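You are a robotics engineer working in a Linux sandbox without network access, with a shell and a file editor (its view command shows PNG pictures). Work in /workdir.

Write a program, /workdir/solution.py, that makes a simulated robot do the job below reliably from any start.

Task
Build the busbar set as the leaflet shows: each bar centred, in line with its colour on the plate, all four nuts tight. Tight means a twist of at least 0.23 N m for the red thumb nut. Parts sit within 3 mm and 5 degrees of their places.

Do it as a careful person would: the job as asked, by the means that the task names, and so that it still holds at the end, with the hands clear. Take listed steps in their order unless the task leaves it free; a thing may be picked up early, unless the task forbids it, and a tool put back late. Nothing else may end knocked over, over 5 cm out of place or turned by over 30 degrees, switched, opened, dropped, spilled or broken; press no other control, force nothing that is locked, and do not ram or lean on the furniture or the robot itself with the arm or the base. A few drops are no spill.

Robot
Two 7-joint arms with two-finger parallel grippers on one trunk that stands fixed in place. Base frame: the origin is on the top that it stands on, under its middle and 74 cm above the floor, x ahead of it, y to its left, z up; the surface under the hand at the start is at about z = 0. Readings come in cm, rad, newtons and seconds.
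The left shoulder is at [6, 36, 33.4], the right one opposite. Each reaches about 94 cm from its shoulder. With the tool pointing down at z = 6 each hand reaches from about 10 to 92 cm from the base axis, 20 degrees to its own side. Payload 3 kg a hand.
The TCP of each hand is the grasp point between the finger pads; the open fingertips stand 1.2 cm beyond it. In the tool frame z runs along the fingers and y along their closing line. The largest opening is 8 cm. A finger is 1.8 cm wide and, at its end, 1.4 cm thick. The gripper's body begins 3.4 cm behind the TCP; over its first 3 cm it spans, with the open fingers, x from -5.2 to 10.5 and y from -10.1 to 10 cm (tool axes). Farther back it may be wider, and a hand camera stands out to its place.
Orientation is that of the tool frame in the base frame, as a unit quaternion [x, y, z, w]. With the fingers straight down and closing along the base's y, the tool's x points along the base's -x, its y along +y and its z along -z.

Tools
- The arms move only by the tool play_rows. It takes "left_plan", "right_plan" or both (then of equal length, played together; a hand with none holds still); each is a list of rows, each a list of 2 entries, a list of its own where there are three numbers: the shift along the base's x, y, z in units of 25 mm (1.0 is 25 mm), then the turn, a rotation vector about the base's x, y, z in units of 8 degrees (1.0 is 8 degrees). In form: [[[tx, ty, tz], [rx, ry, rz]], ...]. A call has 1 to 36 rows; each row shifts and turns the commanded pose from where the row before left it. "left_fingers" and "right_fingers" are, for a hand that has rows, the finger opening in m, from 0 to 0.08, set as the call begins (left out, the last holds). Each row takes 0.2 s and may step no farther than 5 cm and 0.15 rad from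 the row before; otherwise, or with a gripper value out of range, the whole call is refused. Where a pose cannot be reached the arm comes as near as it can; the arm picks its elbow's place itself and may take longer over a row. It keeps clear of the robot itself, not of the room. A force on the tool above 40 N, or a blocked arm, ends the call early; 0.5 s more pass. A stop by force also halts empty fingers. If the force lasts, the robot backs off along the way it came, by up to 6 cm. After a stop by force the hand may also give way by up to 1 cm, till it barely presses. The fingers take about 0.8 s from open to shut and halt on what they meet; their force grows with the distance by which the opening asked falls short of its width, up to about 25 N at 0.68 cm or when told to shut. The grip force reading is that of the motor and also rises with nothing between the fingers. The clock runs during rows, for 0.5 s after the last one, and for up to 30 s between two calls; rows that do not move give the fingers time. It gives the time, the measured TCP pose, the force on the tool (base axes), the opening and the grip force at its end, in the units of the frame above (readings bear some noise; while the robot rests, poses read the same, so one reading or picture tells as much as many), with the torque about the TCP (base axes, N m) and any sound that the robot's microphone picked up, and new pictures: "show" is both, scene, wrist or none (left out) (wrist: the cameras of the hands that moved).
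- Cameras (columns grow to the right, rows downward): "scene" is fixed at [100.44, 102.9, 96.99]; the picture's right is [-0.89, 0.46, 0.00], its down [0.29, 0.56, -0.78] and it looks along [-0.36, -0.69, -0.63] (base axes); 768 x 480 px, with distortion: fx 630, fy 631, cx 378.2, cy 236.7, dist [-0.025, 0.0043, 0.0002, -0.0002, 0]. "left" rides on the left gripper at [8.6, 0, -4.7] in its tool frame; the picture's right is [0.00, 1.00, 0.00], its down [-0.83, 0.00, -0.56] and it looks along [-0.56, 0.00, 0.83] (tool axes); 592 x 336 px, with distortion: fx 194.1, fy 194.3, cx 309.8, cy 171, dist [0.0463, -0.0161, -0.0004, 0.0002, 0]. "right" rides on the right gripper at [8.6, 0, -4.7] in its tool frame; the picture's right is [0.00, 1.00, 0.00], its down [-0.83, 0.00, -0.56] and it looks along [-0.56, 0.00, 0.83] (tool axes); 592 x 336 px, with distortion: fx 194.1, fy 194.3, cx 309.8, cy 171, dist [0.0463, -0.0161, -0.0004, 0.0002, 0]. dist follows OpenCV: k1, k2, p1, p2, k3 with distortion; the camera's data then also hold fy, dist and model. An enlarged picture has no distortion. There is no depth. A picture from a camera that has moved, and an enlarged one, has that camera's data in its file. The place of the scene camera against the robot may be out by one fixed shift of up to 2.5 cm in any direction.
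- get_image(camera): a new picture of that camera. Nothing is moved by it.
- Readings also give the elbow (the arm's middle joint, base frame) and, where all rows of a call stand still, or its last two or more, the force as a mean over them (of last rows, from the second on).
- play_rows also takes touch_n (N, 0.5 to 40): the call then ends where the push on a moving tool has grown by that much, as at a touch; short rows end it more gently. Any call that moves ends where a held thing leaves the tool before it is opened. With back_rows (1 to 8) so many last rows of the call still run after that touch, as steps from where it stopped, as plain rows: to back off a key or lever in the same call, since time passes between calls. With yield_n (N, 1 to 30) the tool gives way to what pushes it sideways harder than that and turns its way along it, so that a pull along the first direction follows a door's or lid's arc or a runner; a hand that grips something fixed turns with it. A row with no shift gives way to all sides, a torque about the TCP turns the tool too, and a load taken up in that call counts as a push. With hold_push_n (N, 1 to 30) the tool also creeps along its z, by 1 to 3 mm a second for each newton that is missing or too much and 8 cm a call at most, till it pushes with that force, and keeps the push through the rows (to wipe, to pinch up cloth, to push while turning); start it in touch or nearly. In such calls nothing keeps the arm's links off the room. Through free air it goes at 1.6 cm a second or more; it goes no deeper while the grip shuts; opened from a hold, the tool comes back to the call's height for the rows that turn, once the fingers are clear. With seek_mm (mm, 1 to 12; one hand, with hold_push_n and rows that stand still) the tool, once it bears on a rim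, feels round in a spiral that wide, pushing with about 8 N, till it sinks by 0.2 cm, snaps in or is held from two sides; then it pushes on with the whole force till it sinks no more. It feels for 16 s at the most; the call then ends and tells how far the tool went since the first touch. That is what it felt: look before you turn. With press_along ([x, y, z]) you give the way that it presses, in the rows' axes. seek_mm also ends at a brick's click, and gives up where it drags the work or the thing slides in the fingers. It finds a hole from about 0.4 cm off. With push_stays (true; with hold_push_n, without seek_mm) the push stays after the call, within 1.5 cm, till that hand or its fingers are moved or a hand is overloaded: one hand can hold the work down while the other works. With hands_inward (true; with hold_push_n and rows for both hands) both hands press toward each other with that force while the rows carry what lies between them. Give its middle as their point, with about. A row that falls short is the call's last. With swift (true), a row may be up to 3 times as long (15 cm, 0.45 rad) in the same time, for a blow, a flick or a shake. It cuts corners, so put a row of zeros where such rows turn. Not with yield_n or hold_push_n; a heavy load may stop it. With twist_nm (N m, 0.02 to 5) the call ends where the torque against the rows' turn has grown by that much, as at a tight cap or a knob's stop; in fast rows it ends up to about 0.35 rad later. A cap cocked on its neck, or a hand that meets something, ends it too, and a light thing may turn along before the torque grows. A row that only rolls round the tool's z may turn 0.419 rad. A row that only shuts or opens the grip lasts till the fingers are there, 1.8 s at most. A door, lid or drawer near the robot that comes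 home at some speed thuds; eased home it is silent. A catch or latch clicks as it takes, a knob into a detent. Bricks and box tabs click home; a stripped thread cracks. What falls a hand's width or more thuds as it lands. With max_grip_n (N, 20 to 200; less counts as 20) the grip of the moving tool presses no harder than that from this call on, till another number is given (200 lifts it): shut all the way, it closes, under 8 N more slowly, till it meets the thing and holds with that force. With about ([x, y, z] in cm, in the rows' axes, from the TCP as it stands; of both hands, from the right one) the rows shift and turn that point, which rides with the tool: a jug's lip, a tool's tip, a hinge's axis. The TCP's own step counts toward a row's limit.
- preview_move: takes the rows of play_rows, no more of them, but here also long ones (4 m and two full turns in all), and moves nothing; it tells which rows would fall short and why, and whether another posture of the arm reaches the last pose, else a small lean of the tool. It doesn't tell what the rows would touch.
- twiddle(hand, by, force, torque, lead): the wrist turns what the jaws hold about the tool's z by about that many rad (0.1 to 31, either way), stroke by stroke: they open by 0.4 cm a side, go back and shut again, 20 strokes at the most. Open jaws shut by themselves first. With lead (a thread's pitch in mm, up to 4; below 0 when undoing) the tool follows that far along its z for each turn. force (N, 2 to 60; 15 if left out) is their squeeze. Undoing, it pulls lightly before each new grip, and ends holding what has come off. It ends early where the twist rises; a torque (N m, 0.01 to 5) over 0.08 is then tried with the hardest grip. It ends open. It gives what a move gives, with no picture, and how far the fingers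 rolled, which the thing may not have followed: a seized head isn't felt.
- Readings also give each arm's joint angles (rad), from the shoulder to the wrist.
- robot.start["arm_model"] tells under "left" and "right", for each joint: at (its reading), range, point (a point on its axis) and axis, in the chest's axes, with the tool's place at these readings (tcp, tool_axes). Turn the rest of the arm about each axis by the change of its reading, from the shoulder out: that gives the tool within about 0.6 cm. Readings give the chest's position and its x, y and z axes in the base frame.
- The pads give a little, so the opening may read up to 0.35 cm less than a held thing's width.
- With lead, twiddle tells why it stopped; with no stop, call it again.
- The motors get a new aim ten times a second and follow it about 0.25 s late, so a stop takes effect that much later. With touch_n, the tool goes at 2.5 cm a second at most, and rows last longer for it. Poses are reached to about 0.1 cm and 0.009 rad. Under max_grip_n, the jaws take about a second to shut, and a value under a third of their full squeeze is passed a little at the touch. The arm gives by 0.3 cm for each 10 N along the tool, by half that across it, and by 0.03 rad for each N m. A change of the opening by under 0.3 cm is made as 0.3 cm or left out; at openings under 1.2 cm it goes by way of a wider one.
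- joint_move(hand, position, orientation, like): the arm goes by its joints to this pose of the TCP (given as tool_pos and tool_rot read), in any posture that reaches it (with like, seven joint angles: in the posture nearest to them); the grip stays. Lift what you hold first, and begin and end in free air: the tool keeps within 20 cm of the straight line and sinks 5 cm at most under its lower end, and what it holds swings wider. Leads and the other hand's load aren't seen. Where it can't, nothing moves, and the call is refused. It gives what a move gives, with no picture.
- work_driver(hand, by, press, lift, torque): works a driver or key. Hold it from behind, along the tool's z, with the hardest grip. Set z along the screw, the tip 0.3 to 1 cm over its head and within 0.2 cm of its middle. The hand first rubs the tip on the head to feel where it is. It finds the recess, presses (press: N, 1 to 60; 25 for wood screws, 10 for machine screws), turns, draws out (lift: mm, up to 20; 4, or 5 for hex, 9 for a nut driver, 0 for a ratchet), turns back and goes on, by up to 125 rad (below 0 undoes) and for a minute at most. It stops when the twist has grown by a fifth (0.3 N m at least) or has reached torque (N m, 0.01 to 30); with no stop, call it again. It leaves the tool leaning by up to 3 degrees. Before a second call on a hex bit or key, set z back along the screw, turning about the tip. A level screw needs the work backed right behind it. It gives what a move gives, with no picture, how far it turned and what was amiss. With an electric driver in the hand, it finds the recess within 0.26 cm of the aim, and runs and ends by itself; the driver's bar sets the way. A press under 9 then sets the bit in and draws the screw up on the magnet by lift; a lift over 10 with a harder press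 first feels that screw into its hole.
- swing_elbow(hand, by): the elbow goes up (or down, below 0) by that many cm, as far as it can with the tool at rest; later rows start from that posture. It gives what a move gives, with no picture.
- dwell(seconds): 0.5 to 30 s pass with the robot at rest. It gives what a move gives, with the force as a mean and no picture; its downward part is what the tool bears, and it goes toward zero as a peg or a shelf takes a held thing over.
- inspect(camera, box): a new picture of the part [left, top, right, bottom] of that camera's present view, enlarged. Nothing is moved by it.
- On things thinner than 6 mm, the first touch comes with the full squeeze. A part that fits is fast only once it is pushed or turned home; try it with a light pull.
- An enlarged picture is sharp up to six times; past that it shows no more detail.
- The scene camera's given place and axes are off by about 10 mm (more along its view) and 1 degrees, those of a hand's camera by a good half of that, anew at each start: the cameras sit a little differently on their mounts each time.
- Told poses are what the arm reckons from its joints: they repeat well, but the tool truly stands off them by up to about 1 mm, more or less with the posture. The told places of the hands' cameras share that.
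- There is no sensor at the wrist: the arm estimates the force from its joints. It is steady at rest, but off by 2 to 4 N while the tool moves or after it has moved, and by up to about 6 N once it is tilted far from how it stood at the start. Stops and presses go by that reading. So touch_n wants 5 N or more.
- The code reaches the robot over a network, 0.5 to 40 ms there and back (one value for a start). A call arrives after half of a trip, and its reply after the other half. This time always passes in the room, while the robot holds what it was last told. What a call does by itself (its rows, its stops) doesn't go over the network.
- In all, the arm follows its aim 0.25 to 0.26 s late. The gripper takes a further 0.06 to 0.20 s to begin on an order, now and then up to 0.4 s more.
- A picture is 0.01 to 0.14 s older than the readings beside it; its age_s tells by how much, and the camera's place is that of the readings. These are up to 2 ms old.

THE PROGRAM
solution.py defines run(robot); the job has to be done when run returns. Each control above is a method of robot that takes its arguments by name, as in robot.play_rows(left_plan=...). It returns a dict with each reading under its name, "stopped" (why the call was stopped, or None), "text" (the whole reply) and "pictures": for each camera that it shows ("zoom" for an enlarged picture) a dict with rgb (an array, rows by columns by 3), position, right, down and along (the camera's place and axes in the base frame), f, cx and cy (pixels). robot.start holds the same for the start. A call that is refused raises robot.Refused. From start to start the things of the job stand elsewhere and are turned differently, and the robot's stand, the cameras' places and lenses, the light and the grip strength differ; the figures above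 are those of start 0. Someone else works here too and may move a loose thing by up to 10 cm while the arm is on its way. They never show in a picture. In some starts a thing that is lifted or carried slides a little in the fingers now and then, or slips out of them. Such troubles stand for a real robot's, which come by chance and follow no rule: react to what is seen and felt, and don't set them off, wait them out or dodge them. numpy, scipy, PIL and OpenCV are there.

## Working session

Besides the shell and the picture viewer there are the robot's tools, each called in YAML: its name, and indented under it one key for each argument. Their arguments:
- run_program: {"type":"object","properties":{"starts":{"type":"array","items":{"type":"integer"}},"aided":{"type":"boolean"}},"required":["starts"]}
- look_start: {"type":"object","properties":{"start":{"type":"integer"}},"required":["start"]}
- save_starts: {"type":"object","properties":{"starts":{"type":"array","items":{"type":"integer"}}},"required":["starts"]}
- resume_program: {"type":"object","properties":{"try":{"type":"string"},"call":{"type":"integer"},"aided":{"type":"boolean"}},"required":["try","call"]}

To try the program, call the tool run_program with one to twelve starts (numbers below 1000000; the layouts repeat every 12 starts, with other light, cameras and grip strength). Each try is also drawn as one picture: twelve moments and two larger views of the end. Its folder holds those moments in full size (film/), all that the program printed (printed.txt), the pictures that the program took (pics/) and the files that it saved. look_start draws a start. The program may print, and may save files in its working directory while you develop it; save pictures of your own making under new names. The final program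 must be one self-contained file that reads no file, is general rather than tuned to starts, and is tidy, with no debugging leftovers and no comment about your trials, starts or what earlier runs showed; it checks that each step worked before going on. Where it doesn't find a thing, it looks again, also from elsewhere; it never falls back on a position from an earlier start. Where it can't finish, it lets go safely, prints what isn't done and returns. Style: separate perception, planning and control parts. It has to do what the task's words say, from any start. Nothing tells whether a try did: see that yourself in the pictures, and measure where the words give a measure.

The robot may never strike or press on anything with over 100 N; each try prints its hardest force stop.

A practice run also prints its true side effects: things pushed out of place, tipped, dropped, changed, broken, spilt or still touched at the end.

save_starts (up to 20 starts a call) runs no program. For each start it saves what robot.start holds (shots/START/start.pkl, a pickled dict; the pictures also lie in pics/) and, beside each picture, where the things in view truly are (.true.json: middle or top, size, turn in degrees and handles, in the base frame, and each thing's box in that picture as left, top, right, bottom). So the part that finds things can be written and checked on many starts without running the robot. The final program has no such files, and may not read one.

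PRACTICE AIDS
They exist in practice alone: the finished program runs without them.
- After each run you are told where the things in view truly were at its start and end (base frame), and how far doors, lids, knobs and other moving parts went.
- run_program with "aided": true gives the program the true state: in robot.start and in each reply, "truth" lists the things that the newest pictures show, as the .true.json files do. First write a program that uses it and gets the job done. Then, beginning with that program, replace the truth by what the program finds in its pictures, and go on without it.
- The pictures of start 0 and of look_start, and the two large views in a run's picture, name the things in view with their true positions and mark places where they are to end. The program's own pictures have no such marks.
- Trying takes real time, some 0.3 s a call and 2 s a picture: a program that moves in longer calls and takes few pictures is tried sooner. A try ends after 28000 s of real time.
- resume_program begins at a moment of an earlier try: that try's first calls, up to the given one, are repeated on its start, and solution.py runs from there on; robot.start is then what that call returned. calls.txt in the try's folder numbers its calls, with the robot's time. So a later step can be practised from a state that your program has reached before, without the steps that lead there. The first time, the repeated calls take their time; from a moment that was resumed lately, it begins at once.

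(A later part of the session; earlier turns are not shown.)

run_program:
  starts: [62,63,64,65,70,71]
  aided: false

```text
start 62: the program ran to its end; ended at 2004 s after 1208 calls; force stops 0; side effects: none; picture: runs/053_start62/film.png
truly, at the start (base frame, cm): brown support middle [65.7, -10.2, 1.3], turned 176.0 degrees; grey clamp middle [48.6, 22.0, 1.0], turned 175.0 degrees; brown support middle [60.4, -10.4, 1.3], turned 172.0 degrees; grey clamp middle [40.7, 26.0, 1.0], turned -169.0 degrees; red busbar middle [38.3, -42.7, 1.8], turned 111.0 degrees; yellow busbar middle [46.2, -39.8, 1.8], turned 111.0 degrees; blue busbar middle [34.4, -44.2, 1.8], turned 111.0 degrees; black busbar middle [42.2, -41.2, 1.8], turned 111.0 degrees; phase barrier middle [30.4, -45.7, 3.1], turned 111.0 degrees; phase barrier middle [26.5, -47.1, 3.1], turned 111.0 degrees; phase barrier middle [22.6, -48.6, 3.1], turned 111.0 degrees; clear shroud middle [62.2, 18.1, 1.2], turned 72.0 degrees; red thumb nut middle [65.9, -25.0, 0.8], turned 76.0 degrees; red thumb nut middle [58.0, -26.4, 0.8], turned 86.0 degrees; red thumb nut middle [67.9, 2.5, 0.8], turned 82.0 degrees; red thumb nut middle [61.7, 1.8, 0.8], turned 76.0 degrees
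truly, at the end (base frame, cm): brown support middle [46.6, 0.0, 2.6], turned -97.0 degrees; grey clamp middle [46.6, 0.1, 5.3], turned -98.0 degrees; brown support middle [44.3, -16.8, 2.6], turned 82.0 degrees; grey clamp middle [44.3, -16.8, 5.3], turned 83.0 degrees; red busbar middle [40.4, -7.8, 4.1], turned 82.0 degrees; yellow busbar middle [43.8, -8.1, 4.1], turned 82.0 degrees; blue busbar middle [47.1, -8.7, 4.1], turned -98.0 degrees; black busbar middle [50.5, -9.1, 4.1], turned 82.0 degrees; phase barrier middle [42.1, -8.0, 4.0], turned -98.0 degrees; phase barrier middle [48.9, -8.9, 4.0], turned 82.0 degrees; phase barrier middle [45.4, -8.5, 4.0], turned 82.0 degrees; clear shroud middle [45.4, -8.3, 7.5], turned 82.0 degrees; red thumb nut middle [51.8, -17.8, 7.5], turned -19.0 degrees; red thumb nut middle [36.9, -15.8, 7.5], turned 169.0 degrees; red thumb nut middle [39.2, 1.0, 7.5], turned 76.0 degrees; red thumb nut middle [54.0, -1.0, 7.5], turned 119.0 degrees
right support: 0.4 mm from its place
left support: 1.1 mm from its place
red bar: 0.9 mm from its place
yellow bar: 1.2 mm from its place
blue bar: 0.4 mm from its place
black bar: 0.5 mm from its place
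barrier 1: the barrier has slipped out of the fingers
barrier 1: 1.0 mm from its place
barrier 2: 0.9 mm from its place
barrier 3: 0.7 mm from its place
right clamp: 0.4 mm from its place
left clamp: 0.9 mm from its place
red bar: 1.2 mm from its place
yellow bar: 1.3 mm from its place
blue bar: 0.9 mm from its place
black bar: 0.5 mm from its place
barrier 1: 1.1 mm from its place
barrier 2: 0.5 mm from its place
barrier 3: 1.0 mm from its place
shroud: 0.6 mm from its place
nut 1: bears 0.43 N m
nut 2: bears 0.55 N m
nut 3: bears 0.56 N m
nut 4: bears 0.55 N m
The busbar set is built.

start 63: the program ran to its end; ended at 2197 s after 1494 calls; force stops 0; side effects: none; picture: runs/053_start63/film.png
truly, at the start (base frame, cm): brown support middle [67.3, -0.1, 1.3], turned -174.0 degrees; grey clamp middle [47.3, 35.2, 1.0], turned 168.0 degrees; brown support middle [61.0, 0.3, 1.3], turned 175.0 degrees; grey clamp middle [36.8, 31.4, 1.0], turned -180.0 degrees; red busbar middle [50.4, -33.4, 1.8], turned 104.0 degrees; yellow busbar middle [58.5, -31.3, 1.8], turned 104.0 degrees; blue busbar middle [46.3, -34.4, 1.8], turned 104.0 degrees; black busbar middle [54.5, -32.3, 1.8], turned 104.0 degrees; phase barrier middle [42.2, -35.4, 3.1], turned 104.0 degrees; phase barrier middle [38.2, -36.5, 3.1], turned 104.0 degrees; phase barrier middle [34.1, -37.5, 3.1], turned 104.0 degrees; clear shroud middle [62.9, 33.3, 1.2], turned 90.0 degrees; red thumb nut middle [67.2, -16.2, 0.8], turned 94.0 degrees; red thumb nut middle [59.2, -12.3, 0.8], turned 85.0 degrees; red thumb nut middle [67.2, 17.7, 0.8], turned 85.0 degrees; red thumb nut middle [61.6, 15.6, 0.8], turned 79.0 degrees
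truly, at the end (base frame, cm): brown support middle [45.0, -5.8, 2.6], turned -94.0 degrees; grey clamp middle [46.2, 11.2, 5.3], turned -94.0 degrees; brown support middle [46.2, 11.3, 2.6], turned -94.0 degrees; grey clamp middle [45.0, -5.7, 5.3], turned 86.0 degrees; red busbar middle [40.5, 3.1, 4.1], turned 86.0 degrees; yellow busbar middle [43.9, 2.9, 4.1], turned 86.0 degrees; blue busbar middle [47.3, 2.7, 4.1], turned 86.0 degrees; black busbar middle [50.7, 2.5, 4.1], turned 86.0 degrees; phase barrier middle [49.1, 2.5, 4.0], turned 86.0 degrees; phase barrier middle [42.3, 2.9, 4.0], turned 86.0 degrees; phase barrier middle [45.7, 2.8, 4.0], turned -94.0 degrees; clear shroud middle [45.6, 2.8, 7.5], turned 86.0 degrees; red thumb nut middle [52.6, -6.3, 7.4], turned -61.0 degrees; red thumb nut middle [37.6, -5.2, 7.5], turned 134.0 degrees; red thumb nut middle [38.8, 11.7, 7.5], turned 170.0 degrees; red thumb nut middle [53.8, 10.7, 7.4], turned -28.0 degrees
right support: 0.4 mm from its place
left support: 0.6 mm from its place
red bar: 0.6 mm from its place
yellow bar: 1.5 mm from its place
blue bar: 0.9 mm from its place
black bar: 1.3 mm from its place
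barrier 1: 1.0 mm from its place
barrier 2: 1.2 mm from its place
barrier 3: 0.7 mm from its place
right clamp: 0.1 mm from its place
left clamp: 0.5 mm from its place
red bar: 1.5 mm from its place
yellow bar: 1.5 mm from its place
blue bar: 0.9 mm from its place
black bar: 1.3 mm from its place
barrier 1: 0.9 mm from its place
barrier 2: 1.4 mm from its place
barrier 3: 0.8 mm from its place
shroud: 0.6 mm from its place
nut 1: bears 0.38 N m
nut 2: bears 0.38 N m
nut 3: bears 0.43 N m
nut 4: bears 0.38 N m
The busbar set is built.

start 64: the program ran to its end; ended at 2558 s after 1959 calls; force stops 0; side effects: none; picture: runs/053_start64/film.png
truly, at the start (base frame, cm): brown support middle [66.0, -3.4, 1.3], turned -179.0 degrees; grey clamp middle [46.0, 30.8, 1.0], turned 171.0 degrees; brown support middle [60.6, -1.7, 1.3], turned -179.0 degrees; grey clamp middle [31.1, 21.6, 1.0], turned 145.0 degrees; red busbar middle [57.7, -35.3, 1.8], turned 87.0 degrees; yellow busbar middle [66.1, -35.8, 1.8], turned 87.0 degrees; blue busbar middle [53.5, -35.1, 1.8], turned 87.0 degrees; black busbar middle [61.9, -35.5, 1.8], turned 87.0 degrees; phase barrier middle [49.3, -34.9, 3.1], turned 87.0 degrees; phase barrier middle [45.1, -34.7, 3.1], turned 87.0 degrees; clear shroud middle [61.0, 27.4, 1.2], turned 86.0 degrees; red thumb nut middle [66.9, -16.6, 0.8], turned 66.0 degrees; red thumb nut middle [61.2, -16.3, 0.8], turned 91.0 degrees; red thumb nut middle [67.2, 11.7, 0.8], turned 90.0 degrees; red thumb nut middle [61.3, 12.5, 0.8], turned 95.0 degrees; bar rest middle [53.5, -35.1, 0.8], turned 87.0 degrees
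truly, at the end (base frame, cm): brown support middle [46.3, -11.2, 2.6], turned 91.0 degrees; grey clamp middle [46.2, 5.9, 5.3], turned -89.0 degrees; brown support middle [46.1, 5.9, 2.6], turned 91.0 degrees; grey clamp middle [46.3, -11.1, 5.3], turned -89.0 degrees; red busbar middle [41.2, -2.7, 4.1], turned 91.0 degrees; yellow busbar middle [44.6, -2.6, 4.1], turned 91.0 degrees; blue busbar middle [48.0, -2.6, 4.1], turned 91.0 degrees; black busbar middle [51.3, -2.6, 4.1], turned 91.0 degrees; phase barrier middle [46.3, -2.7, 4.0], turned 91.0 degrees; phase barrier middle [42.9, -2.7, 4.0], turned 91.0 degrees; phase barrier middle [49.7, -2.5, 4.0], turned 91.0 degrees; clear shroud middle [46.3, -2.6, 7.5], turned 90.0 degrees; red thumb nut middle [53.8, -11.1, 7.4], turned -50.0 degrees; red thumb nut middle [38.8, -11.2, 7.5], turned 60.0 degrees; red thumb nut middle [38.7, 5.8, 7.5], turned 58.0 degrees; red thumb nut middle [53.7, 5.9, 7.4], turned 13.0 degrees
right support: 0.5 mm from its place
left support: 0.9 mm from its place
red bar: 0.4 mm from its place
yellow bar: 1.5 mm from its place
blue bar: 0.5 mm from its place
black bar: 0.6 mm from its place
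barrier 1: 1.1 mm from its place
barrier 2: 0.9 mm from its place
barrier 3: 1.4 mm from its place
right clamp: 0.7 mm from its place
left clamp: 0.9 mm from its place
red bar: 1.3 mm from its place
yellow bar: 1.4 mm from its place
blue bar: 0.8 mm from its place
black bar: 0.5 mm from its place
barrier 1: 1.1 mm from its place
barrier 2: 0.9 mm from its place
barrier 3: 1.4 mm from its place
shroud: 1.0 mm from its place
nut 1: bears 0.33 N m
nut 2: bears 0.33 N m
nut 3: bears 0.40 N m
nut 4: bears 0.32 N m
The busbar set is built.

start 65: the program ran to its end; ended at 2279 s after 1547 calls; force stops 0; side effects: none; picture: runs/053_start65/film.png
truly, at the start (base frame, cm): brown support middle [65.7, -2.9, 1.3], turned 170.0 degrees; grey clamp middle [42.5, 27.4, 1.0], turned 176.0 degrees; brown support middle [59.2, -2.0, 1.3], turned -177.0 degrees; grey clamp middle [36.0, 31.4, 1.0], turned -177.0 degrees; red busbar middle [50.5, -41.4, 1.8], turned 84.0 degrees; yellow busbar middle [58.9, -42.3, 1.8], turned 84.0 degrees; blue busbar middle [46.4, -41.0, 1.8], turned 84.0 degrees; black busbar middle [54.7, -41.9, 1.8], turned 84.0 degrees; phase barrier middle [42.2, -40.6, 3.1], turned 84.0 degrees; phase barrier middle [38.0, -40.2, 3.1], turned 84.0 degrees; phase barrier middle [33.8, -39.8, 3.1], turned 84.0 degrees; clear shroud middle [55.6, 28.2, 1.2], turned 91.0 degrees; red thumb nut middle [66.1, -20.8, 0.8], turned 111.0 degrees; red thumb nut middle [58.5, -24.0, 0.8], turned 80.0 degrees; red thumb nut middle [67.5, 14.2, 0.8], turned 85.0 degrees; red thumb nut middle [65.9, 9.3, 0.8], turned 91.0 degrees
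truly, at the end (base frame, cm): brown support middle [44.6, -11.9, 2.6], turned 90.0 degrees; grey clamp middle [44.5, -11.9, 5.3], turned 91.0 degrees; brown support middle [44.4, 5.1, 2.6], turned -89.0 degrees; grey clamp middle [44.4, 5.1, 5.3], turned -90.0 degrees; red busbar middle [39.4, -3.5, 4.1], turned 91.0 degrees; yellow busbar middle [42.8, -3.4, 4.1], turned 91.0 degrees; blue busbar middle [46.2, -3.4, 4.1], turned 91.0 degrees; black busbar middle [49.6, -3.3, 4.1], turned 91.0 degrees; phase barrier middle [47.9, -3.4, 4.0], turned 90.0 degrees; phase barrier middle [44.5, -3.3, 4.0], turned 91.0 degrees; phase barrier middle [41.1, -3.4, 4.0], turned -89.0 degrees; clear shroud middle [44.5, -3.3, 7.5], turned 91.0 degrees; red thumb nut middle [52.1, -11.8, 7.4], turned -42.0 degrees; red thumb nut middle [37.1, -12.0, 7.5], turned -138.0 degrees; red thumb nut middle [36.9, 5.0, 7.5], turned -149.0 degrees; red thumb nut middle [51.9, 5.2, 7.4], turned -77.0 degrees
right support: 0.2 mm from its place
left support: 0.6 mm from its place
red bar: 0.8 mm from its place
yellow bar: 0.6 mm from its place
blue bar: 1.4 mm from its place
black bar: 0.4 mm from its place
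barrier 1: 1.1 mm from its place
barrier 2: 1.2 mm from its place
barrier 3: 1.0 mm from its place
right clamp: 1.1 mm from its place
left clamp: 0.9 mm from its place
red bar: 1.3 mm from its place
yellow bar: 1.2 mm from its place
blue bar: 0.7 mm from its place
black bar: 0.9 mm from its place
barrier 1: 1.1 mm from its place
barrier 2: 1.2 mm from its place
barrier 3: 1.0 mm from its place
shroud: 0.4 mm from its place
nut 1: bears 0.35 N m
nut 2: bears 0.34 N m
nut 3: bears 0.43 N m
nut 4: bears 0.33 N m
The busbar set is built.

start 70: the program ran to its end; ended at 2060 s after 1231 calls; force stops 0; side effects: none; picture: runs/053_start70/film.png
truly, at the start (base frame, cm): brown support middle [63.3, -10.6, 1.3], turned 169.0 degrees; grey clamp middle [48.0, 25.7, 1.0], turned 168.0 degrees; brown support middle [57.4, -9.4, 1.3], turned 169.0 degrees; grey clamp middle [37.9, 23.7, 1.0], turned 172.0 degrees; red busbar middle [40.6, -41.1, 1.8], turned 66.0 degrees; yellow busbar middle [48.3, -44.6, 1.8], turned 66.0 degrees; blue busbar middle [36.8, -39.4, 1.8], turned 66.0 degrees; black busbar middle [44.4, -42.9, 1.8], turned 66.0 degrees; phase barrier middle [33.0, -37.6, 3.1], turned 66.0 degrees; phase barrier middle [29.1, -35.9, 3.1], turned 66.0 degrees; phase barrier middle [25.3, -34.1, 3.1], turned 66.0 degrees; clear shroud middle [60.1, 18.6, 1.2], turned 79.0 degrees; red thumb nut middle [58.8, -26.3, 0.8], turned 77.0 degrees; red thumb nut middle [54.4, -23.9, 0.8], turned 82.0 degrees; red thumb nut middle [65.3, 2.4, 0.8], turned 87.0 degrees; red thumb nut middle [58.3, 3.1, 0.8], turned 79.0 degrees
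truly, at the end (base frame, cm): brown support middle [43.1, 0.4, 2.6], turned -99.0 degrees; grey clamp middle [43.1, 0.4, 5.3], turned -98.0 degrees; brown support middle [40.5, -16.5, 2.6], turned 82.0 degrees; grey clamp middle [40.5, -16.4, 5.3], turned 82.0 degrees; red busbar middle [36.8, -7.3, 4.1], turned 81.0 degrees; yellow busbar middle [40.1, -7.7, 4.1], turned 81.0 degrees; blue busbar middle [43.5, -8.3, 4.1], turned -99.0 degrees; black busbar middle [46.8, -8.7, 4.1], turned 81.0 degrees; phase barrier middle [38.5, -7.6, 4.0], turned -98.0 degrees; phase barrier middle [41.8, -8.0, 4.0], turned -98.0 degrees; phase barrier middle [45.2, -8.6, 4.0], turned 81.0 degrees; clear shroud middle [41.8, -8.0, 7.5], turned 81.0 degrees; red thumb nut middle [48.0, -17.5, 7.5], turned -16.0 degrees; red thumb nut middle [33.2, -15.3, 7.5], turned 12.0 degrees; red thumb nut middle [35.7, 1.5, 7.5], turned 63.0 degrees; red thumb nut middle [50.5, -0.7, 7.5], turned 67.0 degrees
right support: the right support is not in its place
right support: 0.4 mm from its place
left support: 0.5 mm from its place
red bar: 1.1 mm from its place
yellow bar: 1.3 mm from its place
blue bar: 0.8 mm from its place
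black bar: 0.6 mm from its place
barrier 1: 0.8 mm from its place
barrier 2: 0.9 mm from its place
barrier 3: 0.8 mm from its place
right clamp: 0.2 mm from its place
left clamp: 0.4 mm from its place
red bar: 1.2 mm from its place
yellow bar: 1.3 mm from its place
blue bar: 0.5 mm from its place
black bar: 0.9 mm from its place
barrier 1: 0.9 mm from its place
barrier 2: 1.1 mm from its place
barrier 3: 0.9 mm from its place
shroud: 0.7 mm from its place
nut 1: bears 0.56 N m
nut 2: bears 0.56 N m
nut 3: bears 0.61 N m
nut 4: bears 0.58 N m
The busbar set is built.

start 71: the program ran to its end; ended at 2475 s after 1840 calls; force stops 0; side effects: none; picture: runs/053_start71/film.png
truly, at the start (base frame, cm): brown support middle [67.4, 1.8, 1.3], turned -172.0 degrees; grey clamp middle [42.8, 25.8, 1.0], turned -179.0 degrees; brown support middle [61.5, 1.5, 1.3], turned -172.0 degrees; grey clamp middle [30.6, 28.1, 1.0], turned 155.0 degrees; red busbar middle [53.4, -34.7, 1.8], turned 97.0 degrees; yellow busbar middle [61.8, -33.6, 1.8], turned 97.0 degrees; blue busbar middle [49.3, -35.2, 1.8], turned 97.0 degrees; black busbar middle [57.6, -34.2, 1.8], turned 97.0 degrees; phase barrier middle [45.1, -35.8, 3.1], turned 97.0 degrees; phase barrier middle [40.9, -36.3, 3.1], turned 97.0 degrees; phase barrier middle [36.8, -36.9, 3.1], turned 97.0 degrees; clear shroud middle [57.3, 31.2, 1.2], turned 97.0 degrees; red thumb nut middle [66.3, -19.7, 0.8], turned 61.0 degrees; red thumb nut middle [66.7, -13.2, 0.8], turned 75.0 degrees; red thumb nut middle [65.5, 16.2, 0.8], turned 95.0 degrees; red thumb nut middle [60.3, 16.3, 0.8], turned 88.0 degrees
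truly, at the end (base frame, cm): brown support middle [47.1, -9.8, 2.6], turned 94.0 degrees; grey clamp middle [47.1, -9.8, 5.3], turned 93.0 degrees; brown support middle [46.0, 7.2, 2.6], turned -86.0 degrees; grey clamp middle [46.0, 7.2, 5.3], turned 93.0 degrees; red busbar middle [41.5, -1.6, 4.1], turned 94.0 degrees; yellow busbar middle [44.8, -1.4, 4.1], turned 94.0 degrees; blue busbar middle [48.2, -1.2, 4.1], turned 94.0 degrees; black busbar middle [51.6, -1.0, 4.1], turned 94.0 degrees; phase barrier middle [43.2, -1.5, 4.0], turned 94.0 degrees; phase barrier middle [46.5, -1.3, 4.0], turned 93.0 degrees; phase barrier middle [50.0, -1.1, 4.0], turned -86.0 degrees; clear shroud middle [46.5, -1.3, 7.5], turned 93.0 degrees; red thumb nut middle [54.5, -9.4, 7.5], turned 9.0 degrees; red thumb nut middle [39.6, -10.3, 7.5], turned 91.0 degrees; red thumb nut middle [38.5, 6.7, 7.5], turned -11.0 degrees; red thumb nut middle [53.5, 7.6, 7.4], turned -24.0 degrees
right support: the support has slipped out of the fingers
right support: 0.5 mm from its place
left support: 0.5 mm from its place
red bar: 1.0 mm from its place
yellow bar: 1.2 mm from its place
blue bar: 1.1 mm from its place
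black bar: 0.9 mm from its place
barrier 1: 1.1 mm from its place
barrier 2: 1.1 mm from its place
barrier 3: 1.3 mm from its place
right clamp: 0.3 mm from its place
left clamp: 1.0 mm from its place
red bar: 1.6 mm from its place
yellow bar: 1.2 mm from its place
blue bar: 1.2 mm from its place
black bar: 0.9 mm from its place
barrier 1: 1.0 mm from its place
barrier 2: 1.2 mm from its place
barrier 3: 1.4 mm from its place
shroud: 0.6 mm from its place
nut 1: bears 0.39 N m
nut 2: bears 0.47 N m
nut 3: bears 0.41 N m
nut 4: bears 0.44 N m
The busbar set is built.
```

```bash
cd /workdir && cmp solution.py final_v1.py && echo same && ls runs | tail -8
```

```text
same
052_start60
052_start61
053_start62
053_start63
053_start64
053_start65
053_start70
053_start71
```

run_program:
  starts: [66,67,68,69,72,73]

```text
start 66: the program ran to its end; ended at 2095 s after 1254 calls; force stops 0; side effects: none; picture: runs/054_start66/film.png
truly, at the start (base frame, cm): brown support middle [66.4, 0.0, 1.3], turned -176.0 degrees; grey clamp middle [45.0, 31.0, 1.0], turned -179.0 degrees; brown support middle [60.7, -0.9, 1.3], turned 176.0 degrees; grey clamp middle [40.0, 26.7, 1.0], turned -177.0 degrees; red busbar middle [46.6, -39.7, 1.8], turned 82.0 degrees; yellow busbar middle [54.9, -40.8, 1.8], turned 82.0 degrees; blue busbar middle [42.5, -39.2, 1.8], turned 82.0 degrees; black busbar middle [50.8, -40.3, 1.8], turned 82.0 degrees; phase barrier middle [38.3, -38.6, 3.1], turned 82.0 degrees; phase barrier middle [34.1, -38.1, 3.1], turned 82.0 degrees; phase barrier middle [30.0, -37.5, 3.1], turned 82.0 degrees; clear shroud middle [59.1, 29.7, 1.2], turned 79.0 degrees; red thumb nut middle [56.2, -22.8, 0.8], turned 65.0 degrees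; red thumb nut middle [62.0, -20.3, 0.8], turned 69.0 degrees; red thumb nut middle [67.2, 13.1, 0.8], turned 97.0 degrees; red thumb nut middle [62.3, 12.2, 0.8], turned 101.0 degrees
truly, at the end (base frame, cm): brown support middle [45.7, 7.1, 2.6], turned -91.0 degrees; grey clamp middle [45.7, -9.9, 5.3], turned -90.0 degrees; brown support middle [45.7, -9.9, 2.6], turned 90.0 degrees; grey clamp middle [45.7, 7.1, 5.3], turned -90.0 degrees; red busbar middle [40.6, -1.4, 4.1], turned 90.0 degrees; yellow busbar middle [44.0, -1.4, 4.1], turned 90.0 degrees; blue busbar middle [47.4, -1.4, 4.1], turned 90.0 degrees; black busbar middle [50.8, -1.4, 4.1], turned 90.0 degrees; phase barrier middle [42.3, -1.4, 4.0], turned 90.0 degrees; phase barrier middle [45.7, -1.5, 4.0], turned -90.0 degrees; phase barrier middle [49.1, -1.4, 4.0], turned -90.0 degrees; clear shroud middle [45.7, -1.4, 7.5], turned 90.0 degrees; red thumb nut middle [53.2, -9.9, 7.5], turned -28.0 degrees; red thumb nut middle [38.2, -9.9, 7.5], turned 98.0 degrees; red thumb nut middle [38.2, 7.1, 7.5], turned 29.0 degrees; red thumb nut middle [53.2, 7.1, 7.5], turned 82.0 degrees
right support: 0.8 mm from its place
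left support: 0.4 mm from its place
red bar: 1.1 mm from its place
yellow bar: 1.3 mm from its place
blue bar: 1.2 mm from its place
black bar: 1.1 mm from its place
barrier 1: 1.2 mm from its place
barrier 2: 1.1 mm from its place
barrier 3: 1.2 mm from its place
right clamp: 1.0 mm from its place
left clamp: 0.8 mm from its place
red bar: 1.2 mm from its place
yellow bar: 1.4 mm from its place
blue bar: 1.5 mm from its place
black bar: 0.6 mm from its place
barrier 1: 1.3 mm from its place
barrier 2: 1.1 mm from its place
barrier 3: 1.0 mm from its place
shroud: 1.0 mm from its place
nut 1: bears 0.50 N m
nut 2: bears 0.56 N m
nut 3: bears 0.57 N m
nut 4: bears 0.56 N m
The busbar set is built.

start 67: the program ran to its end; ended at 2272 s after 1471 calls; force stops 0; side effects: none; picture: runs/054_start67/film.png
truly, at the start (base frame, cm): brown support middle [66.2, -9.7, 1.3], turned 175.0 degrees; grey clamp middle [46.8, 22.9, 1.0], turned 178.0 degrees; brown support middle [61.3, -6.2, 1.3], turned 178.0 degrees; grey clamp middle [39.9, 27.1, 1.0], turned 161.0 degrees; red busbar middle [49.5, -39.0, 1.8], turned 81.0 degrees; yellow busbar middle [57.8, -40.4, 1.8], turned 81.0 degrees; blue busbar middle [45.3, -38.4, 1.8], turned 81.0 degrees; black busbar middle [53.6, -39.7, 1.8], turned 81.0 degrees; phase barrier middle [41.2, -37.7, 3.1], turned 81.0 degrees; phase barrier middle [37.0, -37.0, 3.1], turned 81.0 degrees; phase barrier middle [32.9, -36.3, 3.1], turned 81.0 degrees; clear shroud middle [65.1, 24.7, 1.2], turned 84.0 degrees; red thumb nut middle [65.5, -26.4, 0.8], turned 59.0 degrees; red thumb nut middle [59.0, -22.0, 0.8], turned 78.0 degrees; red thumb nut middle [68.9, 6.1, 0.8], turned 117.0 degrees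; red thumb nut middle [62.4, 7.3, 0.8], turned 82.0 degrees
truly, at the end (base frame, cm): brown support middle [45.1, -14.6, 2.6], turned -96.0 degrees; grey clamp middle [46.8, 2.4, 5.3], turned -95.0 degrees; brown support middle [46.8, 2.3, 2.6], turned -95.0 degrees; grey clamp middle [45.1, -14.6, 5.3], turned 85.0 degrees; red busbar middle [40.9, -5.7, 4.1], turned 84.0 degrees; yellow busbar middle [44.2, -6.0, 4.1], turned 84.0 degrees; blue busbar middle [47.6, -6.2, 4.1], turned 84.0 degrees; black busbar middle [51.0, -6.6, 4.1], turned 84.0 degrees; phase barrier middle [42.6, -5.9, 4.0], turned 84.0 degrees; phase barrier middle [46.0, -6.2, 4.0], turned -96.0 degrees; phase barrier middle [49.4, -6.6, 4.0], turned -95.0 degrees; clear shroud middle [46.0, -6.0, 7.5], turned 84.0 degrees; red thumb nut middle [52.6, -15.4, 7.4], turned -111.0 degrees; red thumb nut middle [37.7, -13.9, 7.5], turned 118.0 degrees; red thumb nut middle [39.4, 3.0, 7.5], turned -155.0 degrees; red thumb nut middle [54.3, 1.6, 7.4], turned -12.0 degrees
right support: the support has slipped out of the fingers
right support: 1.5 mm from its place
left support: 0.8 mm from its place
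red bar: 1.0 mm from its place
yellow bar: 0.3 mm from its place
blue bar: 1.1 mm from its place
black bar: 0.8 mm from its place
barrier 1: 0.8 mm from its place
barrier 2: 0.7 mm from its place
barrier 3: 0.7 mm from its place
right clamp: 0.5 mm from its place
left clamp: 0.7 mm from its place
red bar: 1.3 mm from its place
yellow bar: 0.7 mm from its place
blue bar: 1.2 mm from its place
black bar: 0.8 mm from its place
barrier 1: 1.0 mm from its place
barrier 2: 1.1 mm from its place
barrier 3: 1.0 mm from its place
shroud: 0.8 mm from its place
nut 1: bears 0.43 N m
nut 2: bears 0.41 N m
nut 3: bears 0.43 N m
nut 4: bears 0.46 N m
The busbar set is built.

start 68: the program ran to its end; ended at 2065 s after 1321 calls; force stops 0; side effects: none; picture: runs/054_start68/film.png
truly, at the start (base frame, cm): brown support middle [65.1, -8.8, 1.3], turned 176.0 degrees; grey clamp middle [47.6, 29.2, 1.0], turned 164.0 degrees; brown support middle [60.2, -7.1, 1.3], turned 174.0 degrees; grey clamp middle [39.7, 27.5, 1.0], turned 168.0 degrees; red busbar middle [55.3, -43.1, 1.8], turned 89.0 degrees; yellow busbar middle [63.7, -43.3, 1.8], turned 89.0 degrees; blue busbar middle [51.1, -43.0, 1.8], turned 89.0 degrees; black busbar middle [59.5, -43.2, 1.8], turned 89.0 degrees; phase barrier middle [46.9, -42.9, 3.1], turned 89.0 degrees; phase barrier middle [42.7, -42.8, 3.1], turned 89.0 degrees; phase barrier middle [38.5, -42.7, 3.1], turned 89.0 degrees; clear shroud middle [61.9, 23.3, 1.2], turned 85.0 degrees; red thumb nut middle [63.6, -24.5, 0.8], turned 109.0 degrees; red thumb nut middle [59.0, -20.7, 0.8], turned 85.0 degrees; red thumb nut middle [67.1, 5.1, 0.8], turned 64.0 degrees; red thumb nut middle [61.0, 5.4, 0.8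], turned 84.0 degrees
truly, at the end (base frame, cm): brown support middle [44.6, -14.3, 2.6], turned 85.0 degrees; grey clamp middle [46.0, 2.8, 5.3], turned -95.0 degrees; brown support middle [46.0, 2.7, 2.6], turned -95.0 degrees; grey clamp middle [44.6, -14.2, 5.3], turned -94.0 degrees; red busbar middle [40.2, -5.2, 4.1], turned 85.0 degrees; yellow busbar middle [43.6, -5.5, 4.1], turned 85.0 degrees; blue busbar middle [47.0, -5.8, 4.1], turned 85.0 degrees; black busbar middle [50.4, -6.2, 4.1], turned 85.0 degrees; phase barrier middle [41.9, -5.5, 4.0], turned 85.0 degrees; phase barrier middle [48.7, -6.0, 4.0], turned 85.0 degrees; phase barrier middle [45.4, -5.8, 4.0], turned 85.0 degrees; clear shroud middle [45.4, -5.6, 7.5], turned 85.0 degrees; red thumb nut middle [37.2, -13.6, 7.5], turned 153.0 degrees; red thumb nut middle [52.1, -14.8, 7.5], turned -88.0 degrees; red thumb nut middle [38.6, 3.4, 7.5], turned 19.0 degrees; red thumb nut middle [53.5, 2.1, 7.4], turned 22.0 degrees
right support: 0.4 mm from its place
left support: 1.2 mm from its place
red bar: 1.4 mm from its place
yellow bar: 1.5 mm from its place
blue bar: 1.3 mm from its place
black bar: 1.0 mm from its place
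barrier 1: 1.1 mm from its place
barrier 2: 1.0 mm from its place
barrier 3: 1.3 mm from its place
right clamp: 1.2 mm from its place
left clamp: 0.6 mm from its place
red bar: 1.3 mm from its place
yellow bar: 1.6 mm from its place
blue bar: 1.3 mm from its place
black bar: 0.9 mm from its place
barrier 1: 1.3 mm from its place
barrier 2: 1.1 mm from its place
barrier 3: 1.2 mm from its place
shroud: 0.8 mm from its place
nut 1: bears 0.44 N m
nut 2: bears 0.44 N m
nut 3: bears 0.45 N m
nut 4: bears 0.42 N m
The busbar set is built.

start 69: the program ran to its end; ended at 2243 s after 1419 calls; force stops 0; side effects: none; picture: runs/054_start69/film.png
truly, at the start (base frame, cm): brown support middle [65.5, -10.9, 1.3], turned 175.0 degrees; grey clamp middle [47.0, 19.0, 1.0], turned 177.0 degrees; brown support middle [59.7, -11.2, 1.3], turned 174.0 degrees; grey clamp middle [36.0, 23.1, 1.0], turned 176.0 degrees; red busbar middle [43.1, -44.6, 1.8], turned 63.0 degrees; yellow busbar middle [50.6, -48.5, 1.8], turned 63.0 degrees; blue busbar middle [39.4, -42.7, 1.8], turned 63.0 degrees; black busbar middle [46.8, -46.6, 1.8], turned 63.0 degrees; phase barrier middle [35.7, -40.8, 3.1], turned 63.0 degrees; phase barrier middle [31.9, -38.8, 3.1], turned 63.0 degrees; phase barrier middle [28.2, -36.9, 3.1], turned 63.0 degrees; clear shroud middle [62.0, 23.3, 1.2], turned 86.0 degrees; red thumb nut middle [54.5, -28.8, 0.8], turned 56.0 degrees; red thumb nut middle [57.6, -23.5, 0.8], turned 91.0 degrees; red thumb nut middle [65.2, 5.9, 0.8], turned 80.0 degrees; red thumb nut middle [59.7, 1.9, 0.8], turned 83.0 degrees
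truly, at the end (base frame, cm): brown support middle [41.7, -16.4, 2.6], turned 84.0 degrees; grey clamp middle [43.6, 0.6, 5.3], turned -96.0 degrees; brown support middle [43.7, 0.6, 2.6], turned -96.0 degrees; grey clamp middle [41.7, -16.3, 5.3], turned 84.0 degrees; red busbar middle [37.6, -7.4, 4.1], turned 84.0 degrees; yellow busbar middle [41.0, -7.6, 4.1], turned 84.0 degrees; blue busbar middle [44.4, -8.1, 4.1], turned 84.0 degrees; black busbar middle [47.7, -8.4, 4.1], turned 84.0 degrees; phase barrier middle [42.8, -7.9, 4.0], turned -96.0 degrees; phase barrier middle [39.4, -7.5, 4.0], turned -96.0 degrees; phase barrier middle [46.1, -8.3, 4.0], turned -96.0 degrees; clear shroud middle [42.7, -7.8, 7.5], turned 84.0 degrees; red thumb nut middle [49.2, -17.2, 7.4], turned -130.0 degrees; red thumb nut middle [34.3, -15.5, 7.5], turned -176.0 degrees; red thumb nut middle [36.2, 1.4, 7.5], turned 154.0 degrees; red thumb nut middle [51.1, -0.3, 7.4], turned -27.0 degrees
right support: 0.4 mm from its place
left support: 0.6 mm from its place
red bar: 1.0 mm from its place
yellow bar: 0.9 mm from its place
blue bar: 0.7 mm from its place
black bar: 0.5 mm from its place
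barrier 1: 1.1 mm from its place
barrier 2: 1.0 mm from its place
barrier 3: 0.8 mm from its place
right clamp: 1.8 mm from its place
left clamp: 0.9 mm from its place
red bar: 1.2 mm from its place
yellow bar: 1.4 mm from its place
blue bar: 1.1 mm from its place
black bar: 0.6 mm from its place
barrier 1: 1.0 mm from its place
barrier 2: 1.1 mm from its place
barrier 3: 0.8 mm from its place
shroud: 0.7 mm from its place
nut 1: bears 0.49 N m
nut 2: bears 0.56 N m
nut 3: bears 0.58 N m
nut 4: bears 0.55 N m
The busbar set is built.

start 72: the program ran to its end; ended at 2150 s after 1395 calls; force stops 0; side effects: none; picture: runs/054_start72/film.png
truly, at the start (base frame, cm): brown support middle [66.0, 6.5, 1.3], turned -172.0 degrees; grey clamp middle [36.9, 29.3, 1.0], turned -170.0 degrees; brown support middle [60.3, 7.3, 1.3], turned -173.0 degrees; grey clamp middle [27.7, 34.9, 1.0], turned 180.0 degrees; red busbar middle [61.7, -29.3, 1.8], turned 107.0 degrees; yellow busbar middle [69.7, -26.8, 1.8], turned 107.0 degrees; blue busbar middle [57.7, -30.6, 1.8], turned 107.0 degrees; black busbar middle [65.7, -28.1, 1.8], turned 107.0 degrees; phase barrier middle [53.7, -31.8, 3.1], turned 107.0 degrees; phase barrier middle [49.7, -33.1, 3.1], turned 107.0 degrees; phase barrier middle [45.7, -34.3, 3.1], turned 107.0 degrees; clear shroud middle [50.9, 35.0, 1.2], turned 87.0 degrees; red thumb nut middle [66.2, -6.5, 0.8], turned 95.0 degrees; red thumb nut middle [60.6, -5.4, 0.8], turned 100.0 degrees; red thumb nut middle [63.3, 19.8, 0.8], turned 95.0 degrees; red thumb nut middle [55.2, 20.4, 0.8], turned 100.0 degrees
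truly, at the end (base frame, cm): brown support middle [44.8, -5.3, 2.6], turned 100.0 degrees; grey clamp middle [44.8, -5.3, 5.3], turned 100.0 degrees; brown support middle [41.9, 11.5, 2.6], turned -80.0 degrees; grey clamp middle [41.9, 11.5, 5.3], turned 100.0 degrees; red busbar middle [38.3, 2.2, 4.1], turned 100.0 degrees; yellow busbar middle [41.7, 2.8, 4.1], turned 100.0 degrees; blue busbar middle [45.0, 3.4, 4.1], turned 100.0 degrees; black busbar middle [48.4, 4.0, 4.1], turned 100.0 degrees; phase barrier middle [43.3, 3.1, 4.0], turned 100.0 degrees; phase barrier middle [46.7, 3.6, 4.0], turned 100.0 degrees; phase barrier middle [40.0, 2.5, 4.0], turned 100.0 degrees; clear shroud middle [43.3, 3.1, 7.5], turned 100.0 degrees; red thumb nut middle [52.2, -4.0, 7.5], turned 110.0 degrees; red thumb nut middle [37.4, -6.6, 7.5], turned 28.0 degrees; red thumb nut middle [34.5, 10.2, 7.5], turned 2.0 degrees; red thumb nut middle [49.3, 12.7, 7.5], turned -23.0 degrees
right support: 0.4 mm from its place
left support: 0.7 mm from its place
red bar: 0.5 mm from its place
yellow bar: 1.1 mm from its place
blue bar: the blue bar has slipped out of the fingers
blue bar: 1.2 mm from its place
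black bar: 0.8 mm from its place
barrier 1: 1.1 mm from its place
barrier 2: the barrier has slipped out of the fingers
barrier 2: 1.5 mm from its place
barrier 3: 0.9 mm from its place
right clamp: 1.2 mm from its place
left clamp: 0.3 mm from its place
red bar: 1.2 mm from its place
yellow bar: 1.1 mm from its place
blue bar: 1.3 mm from its place
black bar: 0.9 mm from its place
barrier 1: 1.0 mm from its place
barrier 2: 1.2 mm from its place
barrier 3: 0.8 mm from its place
shroud: 0.9 mm from its place
nut 3: the nut has slipped out of the fingers
nut 1: bears 0.46 N m
nut 2: bears 0.42 N m
nut 3: bears 0.44 N m
nut 4: bears 0.35 N m
The busbar set is built.

start 73: the program ran to its end; ended at 2456 s after 1922 calls; force stops 0; side effects: none; picture: runs/054_start73/film.png
truly, at the start (base frame, cm): brown support middle [65.3, -9.1, 1.3], turned 169.0 degrees; grey clamp middle [47.0, 26.7, 1.0], turned 179.0 degrees; brown support middle [59.5, -8.6, 1.3], turned 176.0 degrees; grey clamp middle [36.4, 27.0, 1.0], turned 165.0 degrees; red busbar middle [47.3, -44.9, 1.8], turned 94.0 degrees; yellow busbar middle [55.6, -44.3, 1.8], turned 94.0 degrees; blue busbar middle [43.1, -45.2, 1.8], turned 94.0 degrees; black busbar middle [51.4, -44.6, 1.8], turned 94.0 degrees; phase barrier middle [38.9, -45.5, 3.1], turned 94.0 degrees; phase barrier middle [34.7, -45.8, 3.1], turned 94.0 degrees; phase barrier middle [30.5, -46.1, 3.1], turned 94.0 degrees; clear shroud middle [60.5, 20.7, 1.2], turned 81.0 degrees; red thumb nut middle [64.5, -25.0, 0.8], turned 97.0 degrees; red thumb nut middle [58.7, -22.4, 0.8], turned 86.0 degrees; red thumb nut middle [67.8, 6.1, 0.8], turned 81.0 degrees; red thumb nut middle [61.6, 3.8,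 0.8], turned 82.0 degrees
truly, at the end (base frame, cm): brown support middle [43.8, -15.8, 2.6], turned 86.0 degrees; grey clamp middle [45.1, 1.1, 5.3], turned -95.0 degrees; brown support middle [45.1, 1.1, 2.6], turned -94.0 degrees; grey clamp middle [43.7, -15.8, 5.3], turned 85.0 degrees; red busbar middle [39.4, -6.9, 4.1], turned 85.0 degrees; yellow busbar middle [42.7, -7.1, 4.1], turned 85.0 degrees; blue busbar middle [46.1, -7.4, 4.1], turned 86.0 degrees; black busbar middle [49.5, -7.7, 4.1], turned 85.0 degrees; phase barrier middle [47.9, -7.6, 4.0], turned 86.0 degrees; phase barrier middle [44.5, -7.4, 4.0], turned -94.0 degrees; phase barrier middle [41.1, -7.1, 4.0], turned -95.0 degrees; clear shroud middle [44.5, -7.3, 7.5], turned 85.0 degrees; red thumb nut middle [51.3, -16.4, 7.4], turned -55.0 degrees; red thumb nut middle [36.3, -15.3, 7.5], turned 160.0 degrees; red thumb nut middle [37.7, 1.7, 7.5], turned 172.0 degrees; red thumb nut middle [52.6, 0.5, 7.4], turned -23.0 degrees
right support: 1.3 mm from its place
left support: 0.9 mm from its place
red bar: 1.4 mm from its place
yellow bar: 1.7 mm from its place
blue bar: 1.5 mm from its place
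black bar: 1.0 mm from its place
barrier 1: 0.9 mm from its place
barrier 2: 0.7 mm from its place
barrier 3: 1.2 mm from its place
right clamp: 0.7 mm from its place
left clamp: 1.0 mm from its place
red bar: 1.7 mm from its place
yellow bar: 1.6 mm from its place
blue bar: 1.4 mm from its place
black bar: 0.8 mm from its place
barrier 1: 1.0 mm from its place
barrier 2: 1.1 mm from its place
barrier 3: 1.2 mm from its place
shroud: 0.7 mm from its place
nut 1: bears 0.34 N m
nut 2: bears 0.37 N m
nut 3: bears 0.37 N m
nut 4: bears 0.31 N m
The busbar set is built.
```

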